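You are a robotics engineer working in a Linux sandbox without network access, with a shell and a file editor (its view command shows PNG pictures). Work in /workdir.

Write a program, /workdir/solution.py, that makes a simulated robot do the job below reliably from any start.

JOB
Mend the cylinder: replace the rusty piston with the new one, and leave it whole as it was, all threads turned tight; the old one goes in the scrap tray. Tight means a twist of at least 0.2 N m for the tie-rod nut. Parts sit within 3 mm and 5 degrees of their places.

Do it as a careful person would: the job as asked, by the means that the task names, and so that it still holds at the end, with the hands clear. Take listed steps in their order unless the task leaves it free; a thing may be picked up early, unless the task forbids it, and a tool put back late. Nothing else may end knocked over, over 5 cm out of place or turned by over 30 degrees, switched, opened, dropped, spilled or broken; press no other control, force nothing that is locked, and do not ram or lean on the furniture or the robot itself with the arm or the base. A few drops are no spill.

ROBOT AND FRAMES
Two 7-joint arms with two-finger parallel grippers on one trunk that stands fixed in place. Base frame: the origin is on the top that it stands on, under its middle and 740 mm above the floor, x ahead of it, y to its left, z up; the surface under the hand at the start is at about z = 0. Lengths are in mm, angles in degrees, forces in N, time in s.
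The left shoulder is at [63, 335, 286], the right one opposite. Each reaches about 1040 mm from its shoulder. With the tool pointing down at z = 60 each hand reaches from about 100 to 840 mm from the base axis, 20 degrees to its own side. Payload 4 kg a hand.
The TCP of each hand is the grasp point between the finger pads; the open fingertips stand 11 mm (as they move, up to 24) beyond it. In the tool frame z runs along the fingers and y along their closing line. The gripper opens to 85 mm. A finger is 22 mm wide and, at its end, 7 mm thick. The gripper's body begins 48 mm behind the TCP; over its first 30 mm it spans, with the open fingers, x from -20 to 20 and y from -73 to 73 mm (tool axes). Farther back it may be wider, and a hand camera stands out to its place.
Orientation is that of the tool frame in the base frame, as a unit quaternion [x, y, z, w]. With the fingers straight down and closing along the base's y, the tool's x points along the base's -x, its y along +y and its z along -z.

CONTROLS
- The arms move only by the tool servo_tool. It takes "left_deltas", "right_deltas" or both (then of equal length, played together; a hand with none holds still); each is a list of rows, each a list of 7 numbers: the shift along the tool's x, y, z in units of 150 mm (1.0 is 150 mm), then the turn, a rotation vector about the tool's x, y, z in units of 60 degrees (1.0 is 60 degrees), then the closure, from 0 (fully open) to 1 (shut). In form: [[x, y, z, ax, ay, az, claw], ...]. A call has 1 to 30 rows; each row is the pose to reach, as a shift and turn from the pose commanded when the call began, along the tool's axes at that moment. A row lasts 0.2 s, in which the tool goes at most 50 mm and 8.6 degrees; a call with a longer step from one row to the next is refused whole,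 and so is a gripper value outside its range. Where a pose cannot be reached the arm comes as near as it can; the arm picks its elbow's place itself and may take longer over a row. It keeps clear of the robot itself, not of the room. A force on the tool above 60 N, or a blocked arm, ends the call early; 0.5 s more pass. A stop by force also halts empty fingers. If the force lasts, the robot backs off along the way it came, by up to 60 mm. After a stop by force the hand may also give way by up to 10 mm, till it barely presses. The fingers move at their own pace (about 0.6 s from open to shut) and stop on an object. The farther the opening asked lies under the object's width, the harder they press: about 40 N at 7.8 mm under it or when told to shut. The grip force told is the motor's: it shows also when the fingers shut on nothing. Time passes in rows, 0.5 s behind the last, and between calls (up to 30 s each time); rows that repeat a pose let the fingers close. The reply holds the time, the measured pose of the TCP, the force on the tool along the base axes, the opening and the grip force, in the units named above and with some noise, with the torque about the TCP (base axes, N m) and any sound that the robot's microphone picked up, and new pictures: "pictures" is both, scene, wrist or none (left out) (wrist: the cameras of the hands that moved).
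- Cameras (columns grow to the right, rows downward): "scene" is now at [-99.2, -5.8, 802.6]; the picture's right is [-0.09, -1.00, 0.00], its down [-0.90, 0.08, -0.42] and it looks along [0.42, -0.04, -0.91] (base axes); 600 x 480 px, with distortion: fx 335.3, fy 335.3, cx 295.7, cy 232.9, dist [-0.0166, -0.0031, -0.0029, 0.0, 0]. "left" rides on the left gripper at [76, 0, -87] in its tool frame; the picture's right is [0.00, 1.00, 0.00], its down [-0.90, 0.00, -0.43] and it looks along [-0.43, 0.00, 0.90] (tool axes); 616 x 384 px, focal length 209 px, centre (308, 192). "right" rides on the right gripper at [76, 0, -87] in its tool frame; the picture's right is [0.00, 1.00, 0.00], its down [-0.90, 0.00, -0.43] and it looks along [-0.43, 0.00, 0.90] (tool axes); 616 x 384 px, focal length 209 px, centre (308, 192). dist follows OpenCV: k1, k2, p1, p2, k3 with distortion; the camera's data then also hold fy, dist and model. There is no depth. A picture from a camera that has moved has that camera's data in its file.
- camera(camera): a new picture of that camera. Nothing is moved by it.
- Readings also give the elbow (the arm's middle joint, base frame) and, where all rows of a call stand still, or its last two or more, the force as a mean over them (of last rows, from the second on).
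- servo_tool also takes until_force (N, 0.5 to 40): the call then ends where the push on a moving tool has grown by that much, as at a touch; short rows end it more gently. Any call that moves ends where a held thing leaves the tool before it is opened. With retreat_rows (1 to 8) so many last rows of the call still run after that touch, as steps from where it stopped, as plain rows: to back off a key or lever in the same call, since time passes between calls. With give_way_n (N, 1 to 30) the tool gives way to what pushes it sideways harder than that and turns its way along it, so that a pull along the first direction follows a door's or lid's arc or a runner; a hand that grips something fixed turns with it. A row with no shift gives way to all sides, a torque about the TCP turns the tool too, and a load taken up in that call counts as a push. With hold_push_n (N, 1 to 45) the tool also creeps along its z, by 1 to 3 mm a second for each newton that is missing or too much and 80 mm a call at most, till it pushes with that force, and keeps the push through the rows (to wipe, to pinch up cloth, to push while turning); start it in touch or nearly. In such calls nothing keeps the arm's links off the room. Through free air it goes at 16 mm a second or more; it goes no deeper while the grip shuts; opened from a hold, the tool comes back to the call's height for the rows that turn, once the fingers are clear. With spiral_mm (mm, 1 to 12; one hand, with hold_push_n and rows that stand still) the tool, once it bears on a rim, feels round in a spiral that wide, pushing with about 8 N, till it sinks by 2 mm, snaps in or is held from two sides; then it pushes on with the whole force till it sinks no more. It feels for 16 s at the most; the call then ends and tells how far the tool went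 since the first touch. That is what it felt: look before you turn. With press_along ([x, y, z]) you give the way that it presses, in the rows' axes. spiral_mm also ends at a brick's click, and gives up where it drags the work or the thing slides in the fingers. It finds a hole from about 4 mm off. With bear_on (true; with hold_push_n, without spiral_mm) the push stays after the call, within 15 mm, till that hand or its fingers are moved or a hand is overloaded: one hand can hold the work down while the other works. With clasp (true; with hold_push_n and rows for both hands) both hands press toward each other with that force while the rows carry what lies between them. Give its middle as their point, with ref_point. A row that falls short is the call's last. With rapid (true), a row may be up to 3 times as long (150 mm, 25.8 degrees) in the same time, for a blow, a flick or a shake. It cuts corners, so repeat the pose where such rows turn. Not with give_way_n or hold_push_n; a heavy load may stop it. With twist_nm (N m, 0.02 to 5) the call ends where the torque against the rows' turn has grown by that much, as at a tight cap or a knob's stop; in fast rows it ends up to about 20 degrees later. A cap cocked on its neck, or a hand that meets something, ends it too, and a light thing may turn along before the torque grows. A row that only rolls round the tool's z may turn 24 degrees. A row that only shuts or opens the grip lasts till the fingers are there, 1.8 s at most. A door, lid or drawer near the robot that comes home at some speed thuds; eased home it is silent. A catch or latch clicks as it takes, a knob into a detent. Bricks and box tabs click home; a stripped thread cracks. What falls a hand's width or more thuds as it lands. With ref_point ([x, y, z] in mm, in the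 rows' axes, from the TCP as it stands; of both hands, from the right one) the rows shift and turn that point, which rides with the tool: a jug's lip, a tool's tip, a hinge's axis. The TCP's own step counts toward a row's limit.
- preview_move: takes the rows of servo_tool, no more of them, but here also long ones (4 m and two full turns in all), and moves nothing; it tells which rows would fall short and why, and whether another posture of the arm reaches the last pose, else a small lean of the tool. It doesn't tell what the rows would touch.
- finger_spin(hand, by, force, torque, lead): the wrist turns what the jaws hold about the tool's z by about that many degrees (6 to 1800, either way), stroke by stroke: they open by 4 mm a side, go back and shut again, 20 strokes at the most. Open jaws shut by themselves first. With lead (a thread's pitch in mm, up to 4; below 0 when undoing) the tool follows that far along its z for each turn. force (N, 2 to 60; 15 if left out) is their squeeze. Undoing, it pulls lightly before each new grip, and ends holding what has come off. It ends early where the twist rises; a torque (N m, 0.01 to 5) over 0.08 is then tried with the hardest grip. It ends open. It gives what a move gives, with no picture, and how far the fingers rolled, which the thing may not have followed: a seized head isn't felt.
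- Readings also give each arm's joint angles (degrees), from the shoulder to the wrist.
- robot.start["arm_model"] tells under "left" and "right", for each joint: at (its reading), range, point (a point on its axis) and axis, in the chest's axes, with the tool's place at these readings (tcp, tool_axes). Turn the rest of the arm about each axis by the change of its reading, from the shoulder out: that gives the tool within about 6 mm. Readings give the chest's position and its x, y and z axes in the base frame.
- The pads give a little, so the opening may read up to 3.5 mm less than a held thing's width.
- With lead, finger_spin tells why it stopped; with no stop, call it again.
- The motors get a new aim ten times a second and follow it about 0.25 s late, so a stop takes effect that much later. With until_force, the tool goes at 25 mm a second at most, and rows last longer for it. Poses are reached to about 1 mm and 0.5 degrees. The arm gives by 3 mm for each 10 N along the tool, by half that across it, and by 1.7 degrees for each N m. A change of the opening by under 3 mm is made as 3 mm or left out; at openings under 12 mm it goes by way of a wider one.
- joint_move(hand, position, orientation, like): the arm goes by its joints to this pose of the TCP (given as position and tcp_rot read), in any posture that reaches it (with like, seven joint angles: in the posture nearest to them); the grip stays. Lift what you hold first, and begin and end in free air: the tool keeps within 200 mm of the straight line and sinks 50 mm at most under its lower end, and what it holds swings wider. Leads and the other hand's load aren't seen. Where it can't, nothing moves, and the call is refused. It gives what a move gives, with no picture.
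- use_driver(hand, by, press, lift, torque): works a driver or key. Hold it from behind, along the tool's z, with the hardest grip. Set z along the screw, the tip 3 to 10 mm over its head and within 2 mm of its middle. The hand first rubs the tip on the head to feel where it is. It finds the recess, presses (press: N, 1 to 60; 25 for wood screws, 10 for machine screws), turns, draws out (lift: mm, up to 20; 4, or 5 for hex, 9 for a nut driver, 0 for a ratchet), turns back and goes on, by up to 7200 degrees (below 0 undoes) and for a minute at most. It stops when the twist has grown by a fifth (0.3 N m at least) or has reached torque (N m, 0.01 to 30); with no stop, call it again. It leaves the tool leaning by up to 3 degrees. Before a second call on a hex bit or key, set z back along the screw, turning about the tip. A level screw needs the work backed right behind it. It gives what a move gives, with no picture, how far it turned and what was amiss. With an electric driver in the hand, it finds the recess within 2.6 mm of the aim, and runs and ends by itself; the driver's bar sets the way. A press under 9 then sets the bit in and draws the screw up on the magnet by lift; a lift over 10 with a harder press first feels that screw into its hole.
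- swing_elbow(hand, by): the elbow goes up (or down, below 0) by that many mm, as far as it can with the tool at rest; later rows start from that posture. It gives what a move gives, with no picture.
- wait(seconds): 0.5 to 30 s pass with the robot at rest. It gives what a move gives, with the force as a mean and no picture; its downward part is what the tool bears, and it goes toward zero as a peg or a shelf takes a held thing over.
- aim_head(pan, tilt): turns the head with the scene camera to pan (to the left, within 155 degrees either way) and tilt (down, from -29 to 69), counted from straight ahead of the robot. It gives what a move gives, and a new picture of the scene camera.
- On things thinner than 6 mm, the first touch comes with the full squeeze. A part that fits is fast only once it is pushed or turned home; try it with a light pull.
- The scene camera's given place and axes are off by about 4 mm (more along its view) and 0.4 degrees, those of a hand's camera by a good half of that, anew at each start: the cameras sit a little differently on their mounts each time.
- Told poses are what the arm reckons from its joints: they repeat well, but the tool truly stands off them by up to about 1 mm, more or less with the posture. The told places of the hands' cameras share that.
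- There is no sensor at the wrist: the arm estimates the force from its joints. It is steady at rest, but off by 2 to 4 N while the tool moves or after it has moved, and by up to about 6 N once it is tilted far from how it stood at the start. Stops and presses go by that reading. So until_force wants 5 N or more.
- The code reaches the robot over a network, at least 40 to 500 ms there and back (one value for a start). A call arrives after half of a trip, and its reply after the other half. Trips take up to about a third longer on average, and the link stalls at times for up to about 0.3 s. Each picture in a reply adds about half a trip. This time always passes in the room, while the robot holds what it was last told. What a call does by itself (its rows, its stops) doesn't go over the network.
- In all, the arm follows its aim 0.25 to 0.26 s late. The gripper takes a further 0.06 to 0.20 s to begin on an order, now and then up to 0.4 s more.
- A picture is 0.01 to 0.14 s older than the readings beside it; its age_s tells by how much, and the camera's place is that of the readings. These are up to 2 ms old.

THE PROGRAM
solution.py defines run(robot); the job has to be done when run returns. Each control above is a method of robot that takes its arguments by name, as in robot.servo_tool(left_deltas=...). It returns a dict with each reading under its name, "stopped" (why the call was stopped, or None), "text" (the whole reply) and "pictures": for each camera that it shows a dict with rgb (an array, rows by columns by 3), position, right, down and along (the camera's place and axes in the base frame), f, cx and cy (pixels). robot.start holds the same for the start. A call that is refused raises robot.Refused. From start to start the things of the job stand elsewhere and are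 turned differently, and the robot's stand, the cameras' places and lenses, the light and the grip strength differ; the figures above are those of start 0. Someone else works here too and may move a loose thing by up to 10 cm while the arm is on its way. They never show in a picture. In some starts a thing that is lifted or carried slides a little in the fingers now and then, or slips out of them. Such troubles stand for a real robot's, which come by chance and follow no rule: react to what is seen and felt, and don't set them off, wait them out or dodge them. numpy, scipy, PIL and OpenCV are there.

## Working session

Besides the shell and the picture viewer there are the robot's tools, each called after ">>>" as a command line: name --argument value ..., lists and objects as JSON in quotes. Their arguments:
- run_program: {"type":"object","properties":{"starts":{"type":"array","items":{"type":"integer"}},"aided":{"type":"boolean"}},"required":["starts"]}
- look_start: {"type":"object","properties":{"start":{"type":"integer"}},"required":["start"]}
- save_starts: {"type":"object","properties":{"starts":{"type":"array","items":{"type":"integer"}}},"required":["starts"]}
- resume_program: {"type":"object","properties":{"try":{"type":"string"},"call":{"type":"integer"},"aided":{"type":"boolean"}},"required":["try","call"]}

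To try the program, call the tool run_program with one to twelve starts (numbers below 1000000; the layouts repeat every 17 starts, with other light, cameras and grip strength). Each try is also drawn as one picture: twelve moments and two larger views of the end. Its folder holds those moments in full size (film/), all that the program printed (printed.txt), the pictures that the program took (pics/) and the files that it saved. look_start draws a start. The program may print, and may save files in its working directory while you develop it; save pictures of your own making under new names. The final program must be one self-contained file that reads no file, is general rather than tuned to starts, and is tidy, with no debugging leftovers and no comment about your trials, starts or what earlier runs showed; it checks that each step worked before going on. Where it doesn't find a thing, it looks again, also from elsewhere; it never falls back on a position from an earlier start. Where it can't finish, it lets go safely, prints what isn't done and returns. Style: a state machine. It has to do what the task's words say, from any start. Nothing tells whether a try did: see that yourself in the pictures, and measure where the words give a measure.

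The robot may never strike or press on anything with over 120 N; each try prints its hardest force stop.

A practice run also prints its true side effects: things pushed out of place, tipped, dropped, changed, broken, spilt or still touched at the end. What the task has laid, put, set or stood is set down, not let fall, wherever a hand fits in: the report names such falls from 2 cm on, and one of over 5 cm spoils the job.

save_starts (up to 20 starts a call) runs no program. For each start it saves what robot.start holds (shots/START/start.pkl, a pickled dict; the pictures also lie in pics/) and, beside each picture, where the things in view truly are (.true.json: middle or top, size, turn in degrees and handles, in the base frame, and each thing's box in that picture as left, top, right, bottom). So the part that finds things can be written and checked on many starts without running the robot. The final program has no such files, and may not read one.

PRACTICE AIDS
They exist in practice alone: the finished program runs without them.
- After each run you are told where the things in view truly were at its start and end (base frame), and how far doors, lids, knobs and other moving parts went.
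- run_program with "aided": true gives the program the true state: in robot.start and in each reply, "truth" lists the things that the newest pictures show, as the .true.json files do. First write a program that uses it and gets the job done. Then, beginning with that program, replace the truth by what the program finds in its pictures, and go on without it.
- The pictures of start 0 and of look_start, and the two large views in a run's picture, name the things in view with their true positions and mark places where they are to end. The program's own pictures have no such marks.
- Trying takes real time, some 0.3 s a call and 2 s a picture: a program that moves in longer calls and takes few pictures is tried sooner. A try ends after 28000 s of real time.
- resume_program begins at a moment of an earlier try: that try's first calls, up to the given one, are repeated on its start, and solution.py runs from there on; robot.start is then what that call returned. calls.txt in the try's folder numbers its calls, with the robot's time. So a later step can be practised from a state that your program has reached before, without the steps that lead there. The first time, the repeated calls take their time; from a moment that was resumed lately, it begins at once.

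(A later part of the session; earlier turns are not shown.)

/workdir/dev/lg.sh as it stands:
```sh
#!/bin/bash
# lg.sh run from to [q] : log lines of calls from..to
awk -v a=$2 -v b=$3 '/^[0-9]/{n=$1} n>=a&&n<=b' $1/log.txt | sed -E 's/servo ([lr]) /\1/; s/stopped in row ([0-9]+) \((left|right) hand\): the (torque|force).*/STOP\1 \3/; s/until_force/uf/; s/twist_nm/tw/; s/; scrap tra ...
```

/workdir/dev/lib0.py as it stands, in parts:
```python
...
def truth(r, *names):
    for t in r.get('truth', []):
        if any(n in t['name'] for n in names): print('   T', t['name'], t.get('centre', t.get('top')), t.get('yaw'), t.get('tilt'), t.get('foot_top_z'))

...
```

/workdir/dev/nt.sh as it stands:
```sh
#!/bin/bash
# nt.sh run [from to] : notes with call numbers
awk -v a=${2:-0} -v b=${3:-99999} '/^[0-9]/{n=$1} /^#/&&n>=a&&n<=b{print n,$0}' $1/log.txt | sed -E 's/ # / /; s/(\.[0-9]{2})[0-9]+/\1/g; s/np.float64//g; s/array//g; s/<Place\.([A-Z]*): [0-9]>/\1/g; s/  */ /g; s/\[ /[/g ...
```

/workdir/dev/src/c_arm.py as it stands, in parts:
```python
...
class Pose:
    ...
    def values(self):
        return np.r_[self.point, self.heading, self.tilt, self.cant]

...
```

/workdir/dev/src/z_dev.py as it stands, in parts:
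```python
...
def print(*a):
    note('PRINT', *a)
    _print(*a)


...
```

```bash
cd /workdir && sed -n 1310,1720p solution.py
```

```text
        part = self.held
        self.carry_to(pose)
        offsets = sight_hold(self.arm.look(), part.kind)
        if offsets is not None and abs(offsets).max() < 2:
            askew = np.degrees((offsets[0, 0] - offsets[-1, 0]) / ROD_SPACING)
            shift = at(offsets[:, 0].mean() / 2 * unit(pose.heading), 0)
            return Pose(pose.point - shift, pose.heading - askew, pose.tilt)
        part.regrasps += 1
        if part.regrasps % 3:
            raise Hindered(f'the {part.name} has slid in the fingers')
        return pose

    def let_go(self, place, foot):
        arm, part = self.arm, self.held
        arm.grip(part.kind.width + 10)
        self.held, part.place, part.xy, part.foot, part.fell = None, place, arm.pose.point[:2], foot, False
        arm.slide(part.top + 25)

    def put_down(self, pose, place=Place.BENCH):
        """Stands the held part on the bench or in the tray."""
        arm, part = self.arm, self.held
        self.carry_to(pose)
        arm.slide(pose.z + 45)
        early = arm.feel(pose.z + 14, 5, 9)
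        if early and not (self.blocked and abs(self.blocked[-1][2] - arm.pose.z) < 4):
            self.blocked.append(arm.pose.point)
            raise Hindered(f'something is in the way of the {part.name}, or it hangs low')
        if not early and not arm.feel(0.):
            raise Hindered(f'the {part.name} did not come to stand')
        self.let_go(place, pose.z - part.kind.grip)

    def insert(self, pose, mouth, deep):
        """Lowers the held part onto the cylinder, trying round about if it stays higher than deep."""
        arm = self.arm
        for shift in [(0, 0), (1.2, 0), (-1.2, 0), (0, 1.2), (0, -1.2), (2.4, 0), (-2.4, 0)]:
            over = Pose(at(pose.point[:2] + turned(shift, pose.heading), mouth + 5), pose.heading, pose.tilt)
            arm.slide(over.z)
            arm.settle(over, .45)
            touched = arm.feel(pose.z - 6)
            if touched and arm.pose.z > deep:
                touched = arm.feel(pose.z - 6, 1, 10)
            if touched and arm.pose.z < deep:
                return
            mouth = max(mouth, arm.pose.z) if arm.pose.z < mouth + 3 else arm.pose.z
        raise Hindered(f'the {self.held.name} does not go on')

    def nudge(self, nut):
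        """Draws a nut that has lodged on the cylinder outward, with the tips of the shut fingers on it."""
        self.use(self.main)
        arm, out, nut.place = self.arm, bearing(nut.xy - self.centre), Place.LOST
        crown = at(nut.xy + (NUT.poise - NUT.height / 2) * attitude(nut.lean, nut.side)[:2], nut.top + TIPS + 4)
        poses = [Pose(crown, out + heading, tilt) for tilt in TILTS for heading in range(-540, 541, 180)]
        pose = next(self.reachable(poses, nut), None)
        if pose is None:
            raise OutOfReach(nut)
        self.lower_round(nut, pose, 0.)
        if not arm.feel(pose.z - 14):
            raise Hindered('the fingers missed the nut')
        drawn = replace(arm.aim, point=arm.aim.point + at(20 * unit(out), 0))
        arm.play([(step, 0.) for step in line(arm.aim, drawn, 4)], until_force=20)
        arm.slide(TRAVEL)

    # ------------------------------------------------------------ turning nuts

    def roll_to(self, nut, heading, undone, opening):
        """The steps that roll the hand about a nut's axis."""
        start = nut.grasp(self.arm.aim.heading, nut.undone)
        poses = [start] + line(start, nut.grasp(heading, undone), turn=7.5 if nut.tilt else 13.)
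        return [(pose, opening) for pose in poses]

    def regrip(self, nut, heading):
        arm = self.arm
        if abs(arm.aim.heading - heading) > 2:
            steps = self.roll_to(nut, heading, nut.undone, NUT.width + 9)
            arm.play([(steps[0][0], arm.opening)] + steps + steps[-1:])
        self.close_on(nut)

    def wind(self, nut, heading, **options):
        """Turns the gripped nut with the hand to a heading. Gives whether it met a twist."""
        arm, start = self.arm, self.arm.aim.heading
        stopped = arm.play(self.roll_to(nut, heading, nut.undone + heading - start, arm.opening), **options)
        nut.undone += arm.aim.heading - start
        return stopped

    def caught(self):
        """Whether the thread holds the gripped nut against a light pull."""
        return self.arm.feel(self.arm.aim.z + 8, 1.5)

    def tighten(self, nut):
        """Turns a nut on as hard as the pads can. Gives whether it then withstands a fresh grip.
        A stop rocks the hand back and may ease the nut, so the last stroke runs on until the pads slide."""
        self.regrip(nut, nut.high)
        self.wind(nut, nut.high - 80, twist_nm=3 * TIGHT)
        self.regrip(nut, nut.high)
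        withstood = self.wind(nut, nut.high - 35, twist_nm=TIGHT)
        self.wind(nut, nut.high - 80)
        return withstood

    # ------------------------------------------------------------ the states

    def survey(self):
        """Clears the view and finds the cylinder, the tray and the new piston roughly."""
        for arm in sorted(self.arms, key=lambda a: -a.side * a.pose.point[1]):
            arm.park()
        self.arm = None
        pan, tilt = [(0, 69), (0, 55), (40, 65), (-40, 65)][self.failures % 4]
        scene = View(self.robot.aim_head(pan=pan, tilt=tilt)['pictures']['scene'])
        views = self.overviews = [scene] + [arm.look() for arm in self.arms]
        for arm, view in zip(self.arms, views[1:]):
            arm.glare = (np.min(view.picture['rgb'], -1) > 235).mean()
        self.guesses = [xy for view in views for xy in cylinder_guesses(view)]
        self.tray = next((tray for tray in map(tray_outline, views) if tray is not None), None)
        pistons = piston_guesses(views)
        if not self.guesses or not pistons or self.tray is None:
            raise Hindered('the cylinder, the new piston and the tray are not all in sight')
        self.new = Part('new piston', PISTON, Place.BENCH, pistons[0], 0.)

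    def measure(self):
        """Looks at the cylinder from several sides, to place it exactly and to true the hand's camera."""
        guess = self.guesses.pop(0)

        def strain(arm):
            def tilt(xy, z):
                return next((abs(t) for t in TILTS if arm.reaches(arm.rolled(at(xy, z), 0, t))), 60)
            return (3 * max(tilt(xy, NUT.seat + NUT.grip) for xy in guess + 50 * unit(np.arange(0, 360, 45)))
                    + tilt(self.tray.mean(0), PISTON.grip) + tilt(self.new.xy, PISTON.grip)
                    + abs(span(guess, arm.base) - 420) / 30 + 300 * arm.glare)

        self.use(min(self.arms, key=strain))
        arm = self.arm
        overview = self.look_from(guess, 320)
        seen = overview and sight_tie_nuts(overview, guess)
        if not seen:
            raise Hindered('the cylinder is not there')
        arm.straighten()
        views = [self.look_from(seen[0], 240)]
        for roll in (-120, -40, 40, 120):
            pose = arm.skirted(arm.rolled(at(seen[0], TRAVEL), roll), WIDE)
            if arm.can([pose], WIDE):
                arm.move(pose)
                views.append(arm.look())
        views = [view for view in views if view]
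        mount, centre, turn, misfit = calibrate(views, *seen)
        port = port_bearing([view.remounted(mount) for view in views], centre, turn, HEAD.seat)
        if misfit > .6 or port is None:
            raise Hindered('the cylinder does not look as it should')
        arm.mount, self.main, self.centre, self.turn, self.port = mount, arm, centre, turn, port
        self.nuts = [Nut('nut', NUT, Place.CYLINDER, xy, NUT.seat, rod=xy) for xy in corners(centre, turn)]
        self.head = Part('head', HEAD, Place.CYLINDER, centre, HEAD.seat, port)
        self.old = Part('rusty piston', PISTON, Place.CYLINDER, centre, PISTON.seat)
        self.overviews.append(overview)
        self.surveys = [Survey(view, centre, self.columns(), self.tray) for view in self.overviews]

    def remove_nut(self):
        self.use(self.main)
        arm, nut = self.arm, next(nut for nut in self.nuts if nut.place is Place.CYLINDER)
        if self.head_spot is None:
            self.head_spot = self.plan(self.head, lambda pick: self.bench_puts(self.head, pick.tilt))[1].point[:2]
        if nut.low is None:
            self.plan_strokes(nut)
        put = next(self.bench_puts(nut, nut.tilt), None)
        if put is None:
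            raise Hindered('there is no room for a nut')
        self.lower_round(nut, nut.grasp(nut.low, nut.undone), NUT.width + 9)
        while True:
            self.regrip(nut, nut.low)
            self.wind(nut, nut.high)
            if nut.undone > THREAD - 300 and not self.caught():
                break
            if nut.undone > THREAD + 1500:
                nut.undone = THREAD / 2
                raise Hindered('a nut does not come off')
        nut.undone = THREAD
        self.lift(nut, ROD_TOP + 12)
        self.put_down(put)

    def remove_head(self):
        self.use(self.main)
        pick, put = self.plan(self.head, lambda grasp: self.bench_puts(self.head, grasp.tilt))
        self.lower_round(self.head, pick, HEAD.width + 13)
        self.close_on(self.head)
        self.lift(self.head, PISTON.seat + PISTON.height + 4)
        self.put_down(put)
        self.head.port, self.head_spot = self.head.port + put.heading - pick.heading, None

    def scrap_piston(self):
        arm, old = self.arm, self.old
        if old.place is Place.CYLINDER:
            pick, put = self.plan(old, lambda grasp: self.tray_puts(grasp.tilt))
            self.lower_round(old, pick, PISTON.width + 20)
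            self.close_on(old)
            self.lift(old, ROD_TOP + 4)
        else:
            put = self.fetch(old, lambda grasp: self.tray_puts(grasp.tilt))
        for _ in range(4):
            self.carry_to(put)
            tray = tray_outline(arm.look())
            if tray is None:
                raise Hindered('the tray is not where it was')
            self.tray = tray
            if depth_inside(tray, put.point) > PISTON.radius + 15:
                return self.put_down(put, Place.TRAY)
            put = next(self.tray_puts(put.tilt), put)
        raise Hindered('the piston can not be brought over the tray')

    def fit_piston(self):
        self.use(self.main)
        new, seated = self.new, PISTON.seat + PISTON.grip
        put = self.fetch(new, lambda grasp: self.reachable(self.poses_at(self.centre, seated, [grasp.tilt]), new))
        self.insert(self.bring_over(put), ROD_TOP + PISTON.grip, seated + 8)
        self.let_go(Place.CYLINDER, PISTON.seat)

    def fit_head(self):
        self.use(self.main)
        head, seated = self.head, HEAD.seat + HEAD.grip

        def puts(grasp):
            heading = grasp.heading + self.port - head.port
            return self.reachable([Pose(at(self.centre, seated), heading + 360 * k, grasp.tilt)
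                                   for k in range(-2, 3)], head)

        put = self.bring_over(self.fetch(head, puts))
        self.insert(put, PISTON.seat + PISTON.height + HEAD.grip, seated + 5)
        self.let_go(Place.CYLINDER, HEAD.seat)
        head.port = self.port

    def fit_nut(self):
        self.use(self.main)
        arm, nut = self.arm, min(self.nuts, key=lambda nut: nut.tightened)
        start = nut.grasp(nut.high, nut.undone)
        if nut.place is Place.CYLINDER:
            self.lower_round(nut, start, NUT.width + 9)
            self.close_on(nut)
        else:
            self.fetch(nut, lambda grasp: [start], lambda: self.poses_at(nut.xy, nut.foot + NUT.grip, [nut.tilt]))
            self.insert(self.bring_over(start), ROD_TOP + NUT.grip, ROD_TOP + NUT.grip + 3)
        if nut.undone >= THREAD:
            self.take(nut)
            nut.undone = THREAD - 300
            self.wind(nut, nut.low)
            nut.undone += 300
            if not self.caught():
                nut.undone = THREAD
                raise Hindered('a nut does not take the thread')
            arm.load, self.held, nut.place, nut.xy, nut.foot = None, None, Place.CYLINDER, nut.rod, NUT.seat
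        while True:
            self.regrip(nut, nut.high)
            near_seat = nut.undone < SEATED + nut.high - nut.low
            twisted = self.wind(nut, nut.low, twist_nm=TIGHT if near_seat else 3 * TIGHT)
            if twisted and nut.undone < SEATED and self.tighten(nut):
                break
            if nut.undone < -1000:
                nut.undone = 0.
                raise Hindered('a nut does not get tight')
        nut.undone, nut.tightened = 0., nut.tightened + 1
        arm.grip(NUT.width + 9)
        arm.slide(TRAVEL)

    def inspect(self):
        """Checks that the rusty piston is in the tray, and the head and the nuts are where they were."""
        self.old.place = Place.LOST
        if not self.examine(self.old, self.old.xy, 60, .36) or self.old.place is not Place.TRAY:
            raise Hindered('the rusty piston is not in the tray')
        self.use(self.main)
        view = self.look_from(self.centre, TRAVEL + 20)
        if view is None:
            raise Hindered('the hand does not get over the cylinder')
        seen = sight_nuts(view, self.centre, NUT.seat, 60)
        for nut in self.nuts:
            if not any(span(xy, nut.rod) < 2 for xy in seen):
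                nut.tightened = 1
                raise Hindered('a nut does not show on its seat')
        port = port_bearing([view], self.centre, self.turn, HEAD.seat)
        if port is not None and abs(wrap(port - self.port)) > 5:
            raise Hindered('the port of the head points the wrong way')
        self.inspected = True

    def search(self):
        """Looks for a part that was dropped or moved."""
        part = next(part for part in self.parts if part.place is Place.LOST)
        part.sought, self.head.kind = part.sought + 1, HEAD
        if not any(self.examine(part, *suspect) for suspect in self.suspects(part)):
            self.misses.clear()
            raise Hindered(f'the {part.name} is not to be found')
        awkward = part.place is Place.BENCH and part.sought > 1
        if awkward or (part.fell and part.place is Place.CYLINDER and part in (self.new, self.head)):
            part.place = Place.ASTRAY

    def retrieve(self):
        """Brings a part that is astray to a free spot, stood up if the hand has room to turn it."""
        part = next(part for part in self.parts if part.place is Place.ASTRAY)
        part.retrievals += 1
        if part.kind is NUT and span(part.xy, self.centre) < 75 and part.retrievals % 2 == 0:
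            return self.nudge(part)
        along, round_about = 180 if part.lean % 180 else 30, 180 if part.lean and part.kind is not NUT else 30
        roomy = dict.fromkeys([*[(min(part.lean, turn), along, False) for turn in (*part.kind.turns, 0)],
                               (0, round_about, False)])
        arms = self.main, self.helper
        for arm, (turn, *way) in [*product(arms, roomy), *product(arms, [(0., round_about, True)])]:
            self.use(arm)
            with suppress(OutOfReach):
                pick, put = self.plan_righting(part, turn, *way)
                break
        else:
            part.place = Place.LOST
            raise Hindered(f'neither hand gets at the {part.name}')
        part.place, kind = Place.LOST, part.kind
        self.misses.append(part.xy)
        self.lower_round(part, pick, kind.width + (10 if part.foot > 50 else 17))
        arm.grip(0.)
        if not 11 < arm.width < kind.width + 10:
            raise Hindered(f'the fingers missed the {part.name}')
        self.misses.pop()
        self.lift(part, PISTON.seat + PISTON.height + 4 if span(part.xy, self.centre) < 60 else part.foot + 15)
        self.put_down(put, Place.LOST)

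    # ------------------------------------------------------------ the machine

    def next_state(self):
        if self.main is None:
            return State.MEASURE if self.guesses and self.new else State.SURVEY
        if any(part.place is Place.LOST for part in self.parts):
            return State.SEARCH
        if any(part.place is Place.ASTRAY for part in self.parts):
            return State.RETRIEVE
        if self.new.place is not Place.CYLINDER:
            if any(nut.place is Place.CYLINDER for nut in self.nuts):
                return State.REMOVE_NUT
            if self.head.place is Place.CYLINDER:
                return State.REMOVE_HEAD
        if self.old.place is not Place.TRAY or self.old.fell:
            return State.SCRAP_PISTON
        if self.new.place is not Place.CYLINDER:
            return State.FIT_PISTON
        if self.head.place is not Place.CYLINDER:
            return State.FIT_HEAD
        if any(nut.tightened < 2 for nut in self.nuts):
            return State.FIT_NUT
        return State.DONE if self.inspected else State.INSPECT

    def recover(self):
        """Leaves the hand empty and clear of the work."""
        arm, part = self.arm, self.held
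        if arm is None:
            return
        if arm.load and span(arm.pose.point, self.centre) < 60 and arm.feel(max(arm.aim.z, CARRY), 5, 20):
            arm.load = None
        if arm.load:
            arm.rise(CARRY + part.kind.grip)
            put = next(self.bench_puts(part, round(arm.aim.tilt)), None)
            if put is None:
                raise Hindered(f'there is no room for the {part.name}')
            self.put_down(put, Place.LOST if part.lean else Place.BENCH)
        elif part:
            self.held, part.place, part.xy, part.fell = None, Place.LOST, arm.pose.point[:2], True
        arm.grip(max(arm.width + 9, arm.opening))
        arm.rise(TRAVEL)
        if self.failures > 1:
            arm.park()

    def withdraw(self):
        """Sets down what may still be in the hand, where it is, and takes the hand away."""
        if self.arm.load:
            self.arm.feel(15., 5, 9)
            self.let_go(Place.LOST, max(0., self.arm.pose.z - self.held.kind.grip))
        self.arm.park()

    def attempt(self, step):
        """Runs a step. Gives whether it worked."""
        try:
            step()
            return True
        except (Hindered, Dropped, self.robot.Refused) as trouble:
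            print(f'{step.__name__}: {trouble}')
            if isinstance(trouble, OutOfReach) and trouble.part.place in (Place.BENCH, Place.TRAY):
                trouble.part.place = Place.ASTRAY
            self.idle, self.failures = self.idle + 1, self.failures + 1
            return False

    def shortcomings(self):
        """What is not done, in words."""
        if self.main is None:
            return ['the work was not found, so all is as it was']
        checks = [(self.old.place is Place.TRAY, 'the rusty piston is not in the tray'),
                  (self.new.place is Place.CYLINDER, 'the new piston is not fitted'),
                  (self.head.place is Place.CYLINDER, 'the head is not on the cylinder'),
                  (all(nut.tightened for nut in self.nuts), 'not all the nuts are back on and tight'),
                  (self.inspected, 'the work has not passed the last check')]
        return [words for done, words in checks if not done]

    def run(self):
        state = State.SURVEY
        for _ in range(MOST_STEPS):
            self.idle += state in (State.SEARCH, State.RETRIEVE)
            if not self.attempt(getattr(self, state.name.lower())):
                any(self.attempt(self.recover) for _ in range(3))
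            elif state not in (State.SURVEY, State.SEARCH, State.RETRIEVE):
                self.idle = self.failures = 0
            state = self.next_state()
            if state is State.DONE or self.failures >= MOST_FAILURES or self.held:
                break
        if self.arm:
            any(self.attempt(self.withdraw) for _ in range(2))
        print('The cylinder is mended.' if state is State.DONE else f'Not done: {"; ".join(self.shortcomings())}.')


def run(robot):
    Job(robot).run()
```

```bash
cd /workdir && ls runs/041_start319 && W=200 dev/nt.sh runs/041_start319 | tail -60
```

```text
calls.txt
film
film.png
job_105.pkl
job_147.pkl
job_179.pkl
job_213.pkl
job_242.pkl
job_281.pkl
job_316.pkl
job_73.pkl
log.txt
pics
printed.txt
solution.py
truth.jsonl
views.pkl
188 tint 0.69 [323 138 1] 1.59 1.60 1.59
188 tint 0.31 [325 136 0] 1.24 1.24 1.18
188 tint 0.56 [323 138 0] 1.59 1.56 1.59
188 tint 0.29 [327 139 4] 1.25 1.26 1.20
188 astray 0.79 [323.07 138.25 0.9 ] ((178.72), -171.37)
188 STATE RETRIEVE
193 righting 180.0 76 [323.07 138.25 25.9 -171.38 -22 0 ] [335.88 259.12 21 65.59 54 0 ]
200 PRINT retrieve: the arm falls short
213 STATE SEARCH
223 examine [336.21 115.39] 2 []
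223 tint 0.69 [342 90 0] 2.07 2.00 2.13
223 tint 0.66 [343 90 0] 1.78 1.75 1.81
223 tint 0.66 [343 90 0] 1.78 1.71 1.80
223 tint 0.69 [342 90 1] 2.07 2.02 2.15
223 tint 0.31 [346 92 2] 1.55 1.53 1.55
223 tint 0.3 [336 95 0] 1.08 1.08 1.09
223 tint 0.3 [338 90 0] 2.31 2.24 2.40
223 tint 0.69 [342 90 0] 2.06 2.01 2.12
223 tint 0.29 [336 91 0] 1.62 1.58 1.66
223 tint 0.66 [343 90 0] 1.78 1.76 1.81
223 astray 0.79 [341.52 89.77 0.04] ((178.20), 104.98)
223 STATE RETRIEVE
230 righting 180.0 0 [341.52 89.77 25.04 104.99 -12 0 ] [323.88 139.12 21 -155.88 -12 0 ]
242 STATE SEARCH
255 examine [324.22 138.78] 3 []
255 tint 0.61 [324 138 0] 1.61 1.60 1.62
255 tint 0.44 [323 137 0] 1.63 1.58 1.62
255 tint 0.61 [324 138 0] 1.61 1.60 1.60
255 tint 0.44 [323 137 0] 1.54 1.51 1.56
255 tint 0.44 [323 137 0] 1.55 1.51 1.56
255 astray 0.71 [323.74 137.96 0 ] ((179.52), 160.66)
255 STATE RETRIEVE
264 righting 180.0 0 [323.74 137.96 25 100.66 0 0 ] [323.88 139.12 21 -155.88 0 0 ]
281 STATE SEARCH
294 examine [324.91 138.97] 3 []
294 tint 0.63 [325 138 0] 1.84 1.78 1.88
294 tint 0.5 [326 137 0] 1.60 1.61 1.51
294 tint 0.63 [325 138 1] 1.84 1.84 1.86
294 tint 0.5 [325 137 0] 1.69 1.68 1.67
294 tint 0.5 [326 137 0] 1.59 1.58 1.60
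294 tint 0.63 [325 138 0] 1.78 1.75 1.85
294 astray 0.73 [325.29 138.1 0 ] ((179.20), 153.54)
294 STATE RETRIEVE
304 righting 180.0 76 [325.29 138.1 25 93.55 -32 0 ] [323.88 175.12 21 49.59 44 0 ]
311 PRINT retrieve: the part has slipped out of the fingers
316 STATE SEARCH
325 examine [324.14 174.94] 3 []
325 tint 0.35 [258 221 0] 1.10 1.11 1.07
325 tint 0.44 [258 223 4] 1.10 1.11 1.09
325 astray 0.54 [257.93 223.05 4 ] ((176.92), 1.03)
334 examine [257.93 223.05] 3 []
334 tint 0.6 [255 225 1] 1.31 1.35 1.31
334 tint 0.6 [256 225 1] 1.33 1.33 1.31
334 tint 0.37 [255 226 0] 1.41 1.40 1.40
334 tint 0.37 [255 225 0] 1.39 1.39 1.37
334 astray 0.7 [255.43 225.25 1.38] ((177.39), 103.93)
334 STATE RETRIEVE
342 righting 180.0 76 [255.43 225.25 26.38 -46.07 -22 0 ] [335.88 259.12 21 65.59 54 0 ]
348 PRINT retrieve: the part has slipped out of the fingers
353 PRINT Not done: the rusty piston is not in the tray; the new piston is not fitted; not all the nuts are back on and tight; the work has not passed the last check.
```

```bash
cd /workdir && W=200 dev/nt.sh runs/041_start319 | grep -v tint | head -60; cat dev/lc.sh; dev/lc.sh runs/041_start319 188 213
```

```text
 STATE SURVEY
9 STATE MEASURE
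29 calibrated [-1.15 0.95 -5.73 -0.01 -0.1 -0.1 ] [203.88 -160.88] -0.14 0.23 179.86
29 STATE REMOVE_NUT
70 DROP nut
71 PRINT remove_nut: the part has slipped out of the fingers
73 STATE SEARCH
82 examine [327 96.9] 3 [(([311.24, 143.68]), 0.0, 0.0, BENCH)]
82 astray 0.48 [294.43 154.76 0 ] ((91.54), -33.83)
92 examine [294.43 154.76] 3 []
92 astray 0.51 [293.53 154.47 0 ] ((92.36), -32.88)
92 STATE RETRIEVE
94 righting 92.36 0 [300.25 150.14 17 -32.88 0 0 ] [323.88 175.12 21 89.59 0 0 ]
99 DROP nut
100 PRINT retrieve: the part has slipped out of the fingers
105 STATE SEARCH
114 examine [306.25 155.47] 3 []
114 astray 0.76 [312.98 141.81 1.64] ((179.33), 111.16)
114 STATE RETRIEVE
125 righting 180.0 76 [312.98 141.81 26.64 -158.83 -22 0 ] [335.88 259.12 21 65.59 54 0 ]
134 PRINT retrieve: the arm falls short
147 STATE SEARCH
157 examine [335.78 114.72] 2 []
157 astray 0.82 [345.18 86.51 2.95] ((178.66), 110.85)
157 STATE RETRIEVE
164 righting 180.0 0 [345.18 86.51 27.95 110.85 -22 0 ] [323.88 139.12 21 -155.88 -22 0 ]
179 STATE SEARCH
188 examine [323.71 138.36] 3 []
188 astray 0.79 [323.07 138.25 0.9 ] ((178.72), -171.37)
188 STATE RETRIEVE
193 righting 180.0 76 [323.07 138.25 25.9 -171.38 -22 0 ] [335.88 259.12 21 65.59 54 0 ]
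200 PRINT retrieve: the arm falls short
213 STATE SEARCH
223 examine [336.21 115.39] 2 []
223 astray 0.79 [341.52 89.77 0.04] ((178.20), 104.98)
223 STATE RETRIEVE
230 righting 180.0 0 [341.52 89.77 25.04 104.99 -12 0 ] [323.88 139.12 21 -155.88 -12 0 ]
242 STATE SEARCH
255 examine [324.22 138.78] 3 []
255 astray 0.71 [323.74 137.96 0 ] ((179.52), 160.66)
255 STATE RETRIEVE
264 righting 180.0 0 [323.74 137.96 25 100.66 0 0 ] [323.88 139.12 21 -155.88 0 0 ]
281 STATE SEARCH
294 examine [324.91 138.97] 3 []
294 astray 0.73 [325.29 138.1 0 ] ((179.20), 153.54)
294 STATE RETRIEVE
304 righting 180.0 76 [325.29 138.1 25 93.55 -32 0 ] [323.88 175.12 21 49.59 44 0 ]
311 PRINT retrieve: the part has slipped out of the fingers
316 STATE SEARCH
325 examine [324.14 174.94] 3 []
325 astray 0.54 [257.93 223.05 4 ] ((176.92), 1.03)
334 examine [257.93 223.05] 3 []
334 astray 0.7 [255.43 225.25 1.38] ((177.39), 103.93)
334 STATE RETRIEVE
342 righting 180.0 76 [255.43 225.25 26.38 -46.07 -22 0 ] [335.88 259.12 21 65.59 54 0 ]
348 PRINT retrieve: the part has slipped out of the fingers
353 PRINT Not done: the rusty piston is not in the tray; the new piston is not fitted; not all the nuts are back on and tight; the work has not passed the last check.
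#!/bin/bash
# lc.sh run from to : compact log
W=400 /workdir/dev/lg.sh $1 $2 $3 $4 | sed -E 's/ c-?[0-9.]* F/ F/; s/ Mz [-0-9.]*//; s/np.float64//g; s/array//g; s/ t[0-9.]+ ([lr])/ \1/; s/  +/ /g' | grep -vE "^[0-9]+ preview.* ok|tint|^[0-9]+ cam|STATE|^ T " | cut -c1-${W:-150}
# examine [323.71 138.36] 3 []
# astray 0.79 [323.07 138.25 0.9 ] ((178.7235609441535), -171.37604578179648)
190 preview l n=23 o=45 SHORT left hand would fall short: row 8, 9, 10, 11, 12, 13, 14, 15, 16, 17, 18, 19, 20, 21, 22, 23 (row 8: joint 4 at its end 
191 preview l n=23 o=45 SHORT left hand would fall short: row 8, 9, 10, 11, 12, 13, 14, 15, 16, 17, 18, 19, 20, 21, 22, 23 (row 8: joint 4 at its end 
# righting 180 76 [ 323.07 138.25 25.9 -171.38 -22. 0. ] [335.88 259.12 21. 65.59 54. 0. ]
194 l n=30 o=42 p 323.4 138.1 169.9 h-142 t-17.9 F -0.4 -1.7 0.9 w 42 0.1 
195 l n=9 o=42 p 322.7 138.7 53.1 h-171.3 t-22.1 F 0.2 -2.4 1.3 w 42 0 
196 luf=9 n=6 o=42 p 323.3 138.9 25.7 h-171.2 t-22.2 F 0.8 -1.8 1.8 w 42 0 
197 l n=2 o=0 p 323.1 138.5 26.5 h-171.2 t-22.2 F 0.7 -2.1 3.5 w 15.9 51.6 
198 luf=20 n=3 o=0 p 322.9 138.3 36.4 h-171.2 t-22.2 F 1.6 -3.1 -1.1 w 15.9 50.5 
199 l n=7 o=0 p 322.6 138.1 169.3 h-171.2 t-22.2 F 0.4 -3.3 -1.2 w 15.9 50.9 
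200 l n=30 o=0 p 338.6 215.9 169.9 h-19.6 t26.2 F -1.6 -3.1 -1.1 w 15.9 51 left hand out of reach, approached as far as the arm can: row 23 (row 23: j
# PRINT retrieve: the arm falls short
201 l n=1 o=0 p 338.6 215.8 170 h-19.6 t26.1 F -1.6 -3.1 -1.2 w 15.9 50.7 
203 l n=8 o=0 p 336 115.9 169.1 h-77.6 t26.2 F 0.8 -1.5 0.3 w 15.9 50.4 
204 l n=6 o=0 p 336.7 116.1 65.9 h-77.4 t26 F 0.7 -2.9 -1.4 w 15.9 51 
205 luf=9 n=7 o=0 p 335.9 115.2 35 h-77.4 t26.1 F 0.6 -4 -0.2 w 15.9 51.1 
206 luf=7 n=18 o=0 p 336.2 115.4 27.6 h-77.5 t26.2 F -0.4 -2.2 1.1 w 15.9 50.6 STOP7 force
207 l n=2 o=35 p 336.2 115.4 27.5 h-77.5 t26.2 F -0.1 -2.3 0.6 w 34.8 0 
208 l n=2 o=35 p 336 115.8 52.8 h-77.8 t25.9 F 0.7 -1.8 1.2 w 34.8 0.1 
209 l n=2 o=44 p 336.1 115.8 52.9 h-77.7 t26 F 1 -2.2 0.6 w 43.6 0 
210 l n=6 o=44 p 336.3 115.6 170.1 h-77.7 t26 F 0.1 -2 -1.7 w 43.6 0.1 
212 l n=20 o=85 p 280.4 539.3 390.3 h-0.2 t0.2 F 1.4 -1.9 1.3 w 85.2 0.1 
213 t433.8 joint l p 280.9 539.5 389.8 h-0.2 t0.2 F 1 -3 -0.4 w 85.2 0.1 
```

View /workdir/runs/041_start319/film.png

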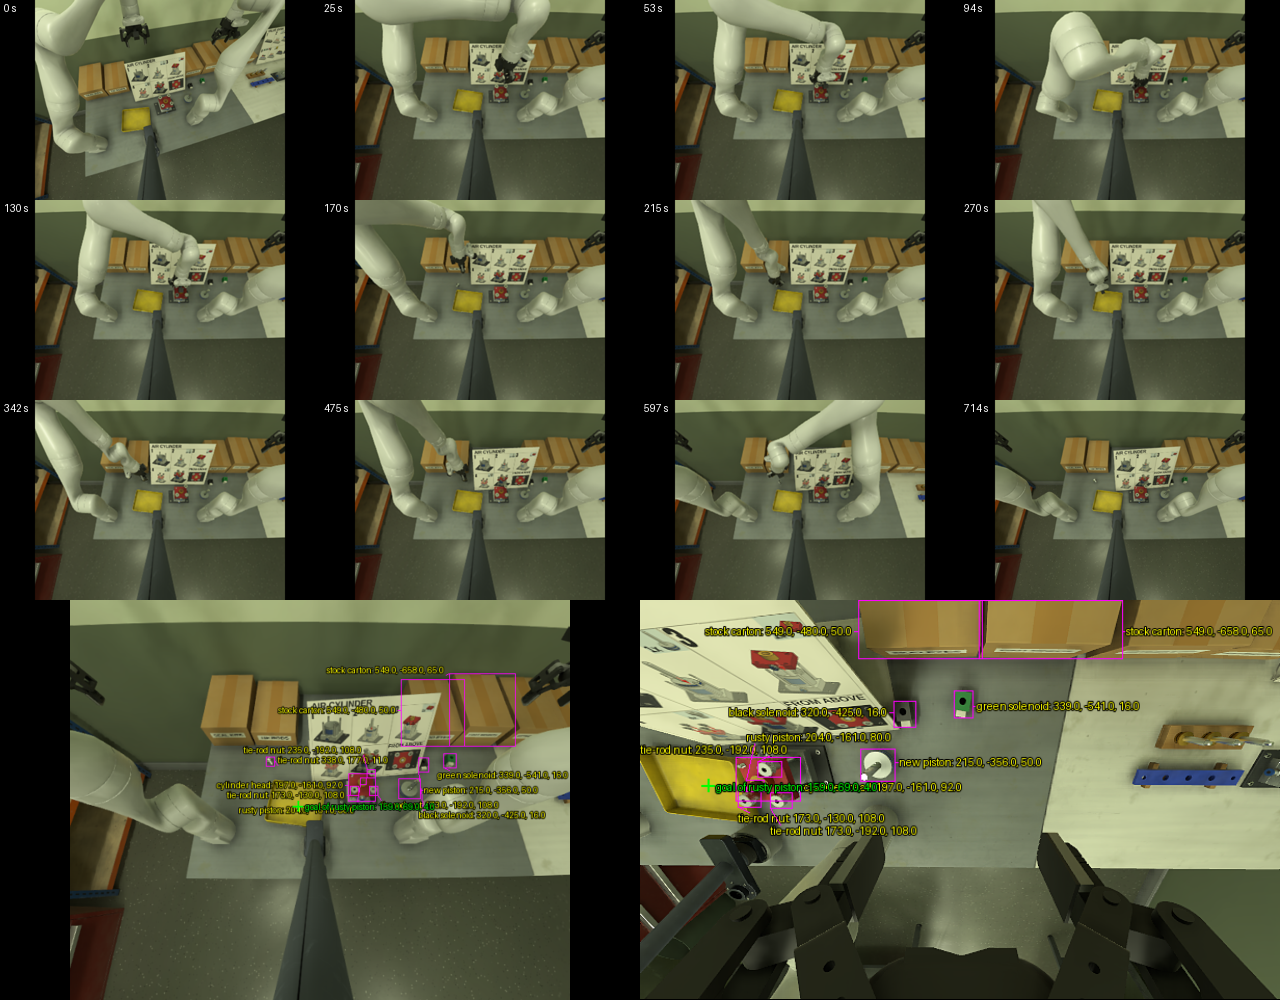

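```bash
cd /workdir && dev/lc.sh runs/041_start319 255 353; cat runs/041_start319/printed.txt | tail -20; ls runs/041_start319/film
```

```text
# examine [324.22 138.78] 3 []
# astray 0.71 [323.74 137.96 0. ] ((179.52495340517726), 160.6607667542308)
257 r n=30 o=85 p 370.1 -480.2 373.5 h10.3 t2.1 F 0.1 -0.6 -0.5 w 85.2 0.1 
258 r n=5 o=85 p 279.1 -540.8 389.3 h0 t0.5 F 0.8 -0.4 -0.2 w 85.2 0 
259 t536.6 joint r p 278.7 -540.6 389.1 h0.1 t0.2 F 1 -0.2 0 w 85.2 0.1 
# righting 180 0 [323.74 137.96 25. 100.66 0. 0. ] [ 323.88 139.12 21. -155.88 0. 0. ]
265 l n=24 o=42 p 324.5 138.5 53.1 h100.5 t-0 F 1 -2.1 0.4 w 41.6 0 
266 l n=1 o=42 p 324.5 138.4 53.4 h101 t-0 F 0.7 -2.8 -0.1 w 41.6 0 
267 l n=1 o=42 p 324.4 137.5 53.7 h100.6 t-0 F 0.9 -2.7 -1.3 w 41.6 0.1 
268 l n=1 o=42 p 324.4 138.1 53.4 h100.6 t-0 F 1 -2.4 -1.2 w 41.6 0.1 
269 l n=1 o=42 p 323 138.1 53.2 h100.6 t-0 F 0.2 -3 -0.4 w 41.6 0 
270 l n=1 o=42 p 323.2 138 52.7 h101 t-0 F 0.2 -3.1 -0.6 w 41.6 0 
271 luf=9 n=6 o=42 p 323.8 138.1 24.8 h101 t-0 F 2 -2.8 0.6 w 41.6 0 
272 l n=2 o=0 p 323.9 138 25 h101 t0.1 F 2.1 -2.7 0.5 w 15.9 50.7 
273 luf=20 n=3 o=0 p 323.8 138 35.7 h101 t0.1 F 0 -2.6 -2.3 w 15.9 51.2 
274 l n=7 o=0 p 323.1 138.3 169.1 h101 t-0 F 1.9 -3.5 -1.4 w 15.9 51.2 
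275 l n=30 o=0 p 323.9 139.3 168.4 h-119.1 t-0 F 0.1 -4 -2.4 w 15.9 51 
276 l n=5 o=0 p 324.3 138.8 168.4 h-155.8 t0 F 1.4 -2.2 -2.2 w 15.9 51.7 
277 l n=6 o=0 p 323.7 139.1 65.6 h-155.9 t-0.1 F -2.3 -4 0.9 w 15.9 50.2 
278 luf=9 n=7 o=0 p 324.6 139 35 h-155.9 t-0.1 F 0.8 -3 2 w 15.9 50.2 
279 luf=7 n=18 o=0 p 324.7 139 25.3 h-155.9 t0 F -0.9 -3.7 1.6 w 15.9 50.5 STOP8 force
280 l n=2 o=35 p 324.9 139 25.3 h-155.9 t0 F -0.6 -3.6 1.1 w 34.8 0 
281 l n=2 o=35 p 324.5 139.3 52.6 h-155.9 t-0.1 F 1.2 -3.4 -0.6 w 34.8 0.1 
283 l n=10 o=66 p 324.1 138.2 134.8 h-135.7 t-0.1 F 0.5 -1.3 2.2 w 65.6 0 
286 l n=25 o=85 p 282.1 541.9 388.8 h-0.2 t0.3 F 2 -2.6 1 w 85.2 0 
287 t584.8 joint l p 282.2 542.4 388.8 h-0.2 t0.3 F 1.6 -2.6 0.7 w 85.2 0.1 
289 r n=30 o=66 p 314 118.9 221.4 h-39.5 t7.3 F 0.6 -0.8 -0.5 w 66 0.1 
290 r n=4 o=66 p 326.1 139.3 134.8 h-39.5 t12 F -0.3 0.1 -0.3 w 66 0.2 
293 r n=15 o=66 p 324.5 138.4 135.5 h30.4 t22.2 F 0.1 0.2 1 w 66.4 0 
# examine [324.91 138.97] 3 []
# astray 0.73 [325.29 138.1 0. ] ((179.20019318853207), 153.54603406048025)
296 r n=30 o=85 p 372.2 -479.5 374.2 h5.6 t3.8 F -0.4 -0.5 -0.4 w 85.2 0 
297 r n=5 o=85 p 282 -539.7 390.1 h-0 t-0 F 0.8 0.2 1 w 85.2 0 
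298 t611.5 joint r p 281.5 -539.4 389.7 h0.1 t-0.2 F 1 -0.1 0.8 w 85.2 0.1 
# righting 180 76 [325.29 138.1 25. 93.55 -32. 0. ] [323.88 175.12 21. 49.59 44. 0. ]
305 l n=25 o=42 p 325.3 136.4 53.5 h93.3 t-32.4 F -0.2 -1.6 -0.8 w 42.4 0.1 
306 l n=1 o=42 p 325 138.5 53.7 h93.8 t-31.6 F -0.4 -2 -2.9 w 42.4 0 
307 luf=9 n=6 o=42 p 325 138.6 25.6 h93.8 t-31.7 F 1.4 -1.1 -0.2 w 42.4 0 
308 l n=2 o=0 p 325.7 138.6 28.5 h93.8 t-31.7 F 1 -1.5 8.1 w 14.8 50.5 
309 luf=20 n=3 o=0 p 325.1 138.5 36.4 h93.8 t-31.6 F 0.1 -2.6 -2.2 w 14.8 50.8 
310 l n=7 o=0 p 324.6 138.3 169.5 h93.8 t-31.6 F 0.9 -3 -3.4 w 14.8 50.6 
311 l n=12 o=0 p 324.1 174.9 168.4 h49.8 t44.2 F 0.7 -3 0.5 w 0 41.1 stopped in row 12 (left hand): the held heard: thud
# PRINT retrieve: the part has slipped out of the fingers
312 l n=2 o=9 p 324 175.1 168.4 h49.8 t44 F 0.8 -3 0.6 w 10 0.1 
313 l n=1 o=9 p 323.8 175.6 169.7 h49.8 t44 F 0.8 -3.7 0.2 w 10 0 
315 l n=17 o=85 p 279.9 539.1 390 h-0.2 t0.2 F 0.9 -2.4 -0.2 w 85.2 0 
316 t645.4 joint l p 280.3 538.9 389.9 h-0.2 t-0 F 0.6 -2.9 0.2 w 85.2 0.1 
318 l n=25 o=66 p 324.5 173.9 136.8 h-130.6 t0.2 F 0.5 -2.5 1.2 w 66.4 0.1 
321 l n=14 o=66 p 323.7 174.9 134.6 h-60.3 t-0.2 F 0.7 -3 1.5 w 66.4 0.1 
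324 l n=18 o=66 p 325.1 175.2 135.1 h29.4 t32.2 F 1.6 -3.2 2.4 w 66.4 0.2 
# examine [324.14 174.94] 3 []
# astray 0.54 [257.93 223.05 4. ] ((176.92744512060696), 1.0329475338511578)
327 l n=26 o=66 p 257.6 222.9 135.6 h-128.4 t0.2 F 1 -2.8 0.7 w 66.4 0 
330 l n=18 o=66 p 258.5 223.3 134.7 h-28.1 t0.1 F 0.7 -0.6 0.7 w 66.4 0.1 
333 l n=19 o=66 p 256.8 222.7 134.7 h71.8 t0.1 F 0.4 -1.5 0.8 w 66.4 0.1 
# examine [257.93 223.05] 3 []
# astray 0.7 [255.43 225.25 1.38] ((177.39022880418665), 103.93012953015953)
336 preview l n=23 o=45 SHORT left hand would fall short: row 8, 9, 10, 11, 12, 13, 14, 15, 16, 17, 18, 19, 20, 21, 22, 23 (row 8: joint 4 at its end 
337 preview l n=24 o=45 SHORT left hand would fall short: row 8, 9, 10, 11, 12, 13, 14, 15, 16, 17, 18, 19, 20, 21, 22, 23, 24 (row 8: joint 4 at its 
339 preview l n=23 o=45 SHORT left hand would fall short: row 8, 9, 10, 11, 12, 13, 14, 15, 16, 17, 18, 19, 20, 21, 22, 23 (row 8: joint 4 at its end 
340 preview l n=24 o=45 SHORT left hand would fall short: row 8, 9, 10, 11, 12, 13, 14, 15, 16, 17, 18, 19, 20, 21, 22, 23, 24 (row 8: joint 4 at its 
# righting 180 76 [255.43 225.25 26.38 -46.07 -22. 0. ] [335.88 259.12 21. 65.59 54. 0. ]
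343 l n=24 o=42 p 255.7 225.4 54.5 h-46.4 t-21.8 F -0.1 -2.5 1 w 42.4 0 
344 luf=9 n=6 o=42 p 255.6 225.3 26.8 h-46.4 t-21.8 F -0.6 -1.5 1.1 w 42.4 0 
345 l n=2 o=0 p 255.7 225.1 27.1 h-46.4 t-21.8 F -0.4 -1.7 1.1 w 15.6 51.1 
346 luf=20 n=3 o=0 p 256.2 224.5 37.7 h-46.4 t-21.8 F -0.3 -2 0.1 w 15.6 50.7 
347 l n=7 o=0 p 255.8 225.1 169.3 h-46.4 t-21.8 F 0 -0.1 -0.6 w 15.6 50.5 
348 l n=19 o=0 p 319.6 248.8 168.7 h41.9 t38.1 F -0.3 -3.6 0 w 0 41.4 stopped in row 16 (left hand): the held heard: thud
# PRINT retrieve: the part has slipped out of the fingers
349 l n=2 o=9 p 319.7 248.9 168.8 h42 t38 F -0.6 -4.1 0.3 w 10 0 
350 l n=1 o=9 p 319.6 248.9 169.9 h42 t38 F -0.2 -3.6 0.6 w 10 0.1 
352 l n=15 o=85 p 279.3 539.9 390 h-0 t0.3 F 0.6 -3.5 0.2 w 85.2 0 
353 t714.4 joint l p 279.3 540.3 389.9 h-0.1 t0.5 F -0.9 -4.6 1.1 w 85.2 0.1 
# PRINT Not done: the rusty piston is not in the tray; the new piston is not fitted; not all the nuts are back on and tight; the work has not passed t
remove_nut: the part has slipped out of the fingers
retrieve: the part has slipped out of the fingers
retrieve: the arm falls short
retrieve: the arm falls short
retrieve: the part has slipped out of the fingers
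retrieve: the part has slipped out of the fingers
Not done: the rusty piston is not in the tray; the new piston is not fitted; not all the nuts are back on and tight; the work has not passed the last check.
00_0s.png
01_25s.png
02_53s.png
03_94s.png
04_130s.png
05_170s.png
06_215s.png
07_270s.png
08_342s.png
09_475s.png
10_597s.png
11_714s.png
```

```bash
cd /workdir && python3 - <<'E'
import json
prev={}
for l in open('runs/041_start319/truth.jsonl'):
    d=json.loads(l)
    if isinstance(d,dict):
        n=d.get('call'); t=d.get('truth')
    else:
        n,t=d[0],d[-1]
    if not t: continue
    if isinstance(t,dict): 
        items=[x for v in t.values() for x in (v if isinstance(v,list) else [v])]
    else: items=t
    for x in items:
        if isinstance(x,dict) and any(k in x.get('name','') for k in ('solenoid','leaflet','sheet','card','manual')):
            k=x['name']; p=x.get('middle') or x.get('top')
            if prev.get(k)!=p: print(n,k,p,x.get('turn'))
            prev[k]=p
E
head -c 600 runs/041_start319/truth.jsonl; python3 - <<'E'
from PIL import Image
ims=[Image.open(f'/workdir/runs/041_start319/film/{n}') for n in ('08_342s.png','09_475s.png','10_597s.png','11_714s.png')]
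w,h=ims[0].size
o=Image.new('RGB',(2*w,2*h))
for i,m in enumerate(ims): o.paste(m,((i%2)*w,(i//2)*h))
o.save('/tmp/a.png'); print(o.size)
E
```

```text
{"n": 7, "cam": ["scene"], "truth": [{"name": "new piston", "centre": [215.0, -356.0, 50.0], "size": [62.0, 62.0, 100.0], "yaw": -142.0, "tilt": 0, "foot_top_z": [0.0, 100.0]}, {"name": "cylinder head", "centre": [197.0, -161.0, 92.0], "size": [84.0, 98.0, 36.0], "yaw": -90.0, "tilt": 0, "foot_top_z": [74.0, 110.0]}, {"name": "tie-rod nut", "centre": [173.0, -130.0, 108.0], "size": [25.0, 25.0, 28.0], "yaw": -90.0, "tilt": 0, "foot_top_z": [94.0, 122.0]}, {"name": "tie-rod nut", "centre": [173.0, -192.0, 108.0], "size": [25.0, 25.0, 28.0], "yaw": -90.0, "tilt": 0, "foot_top_z": [94.0, 122.0]},(1280, 800)
```

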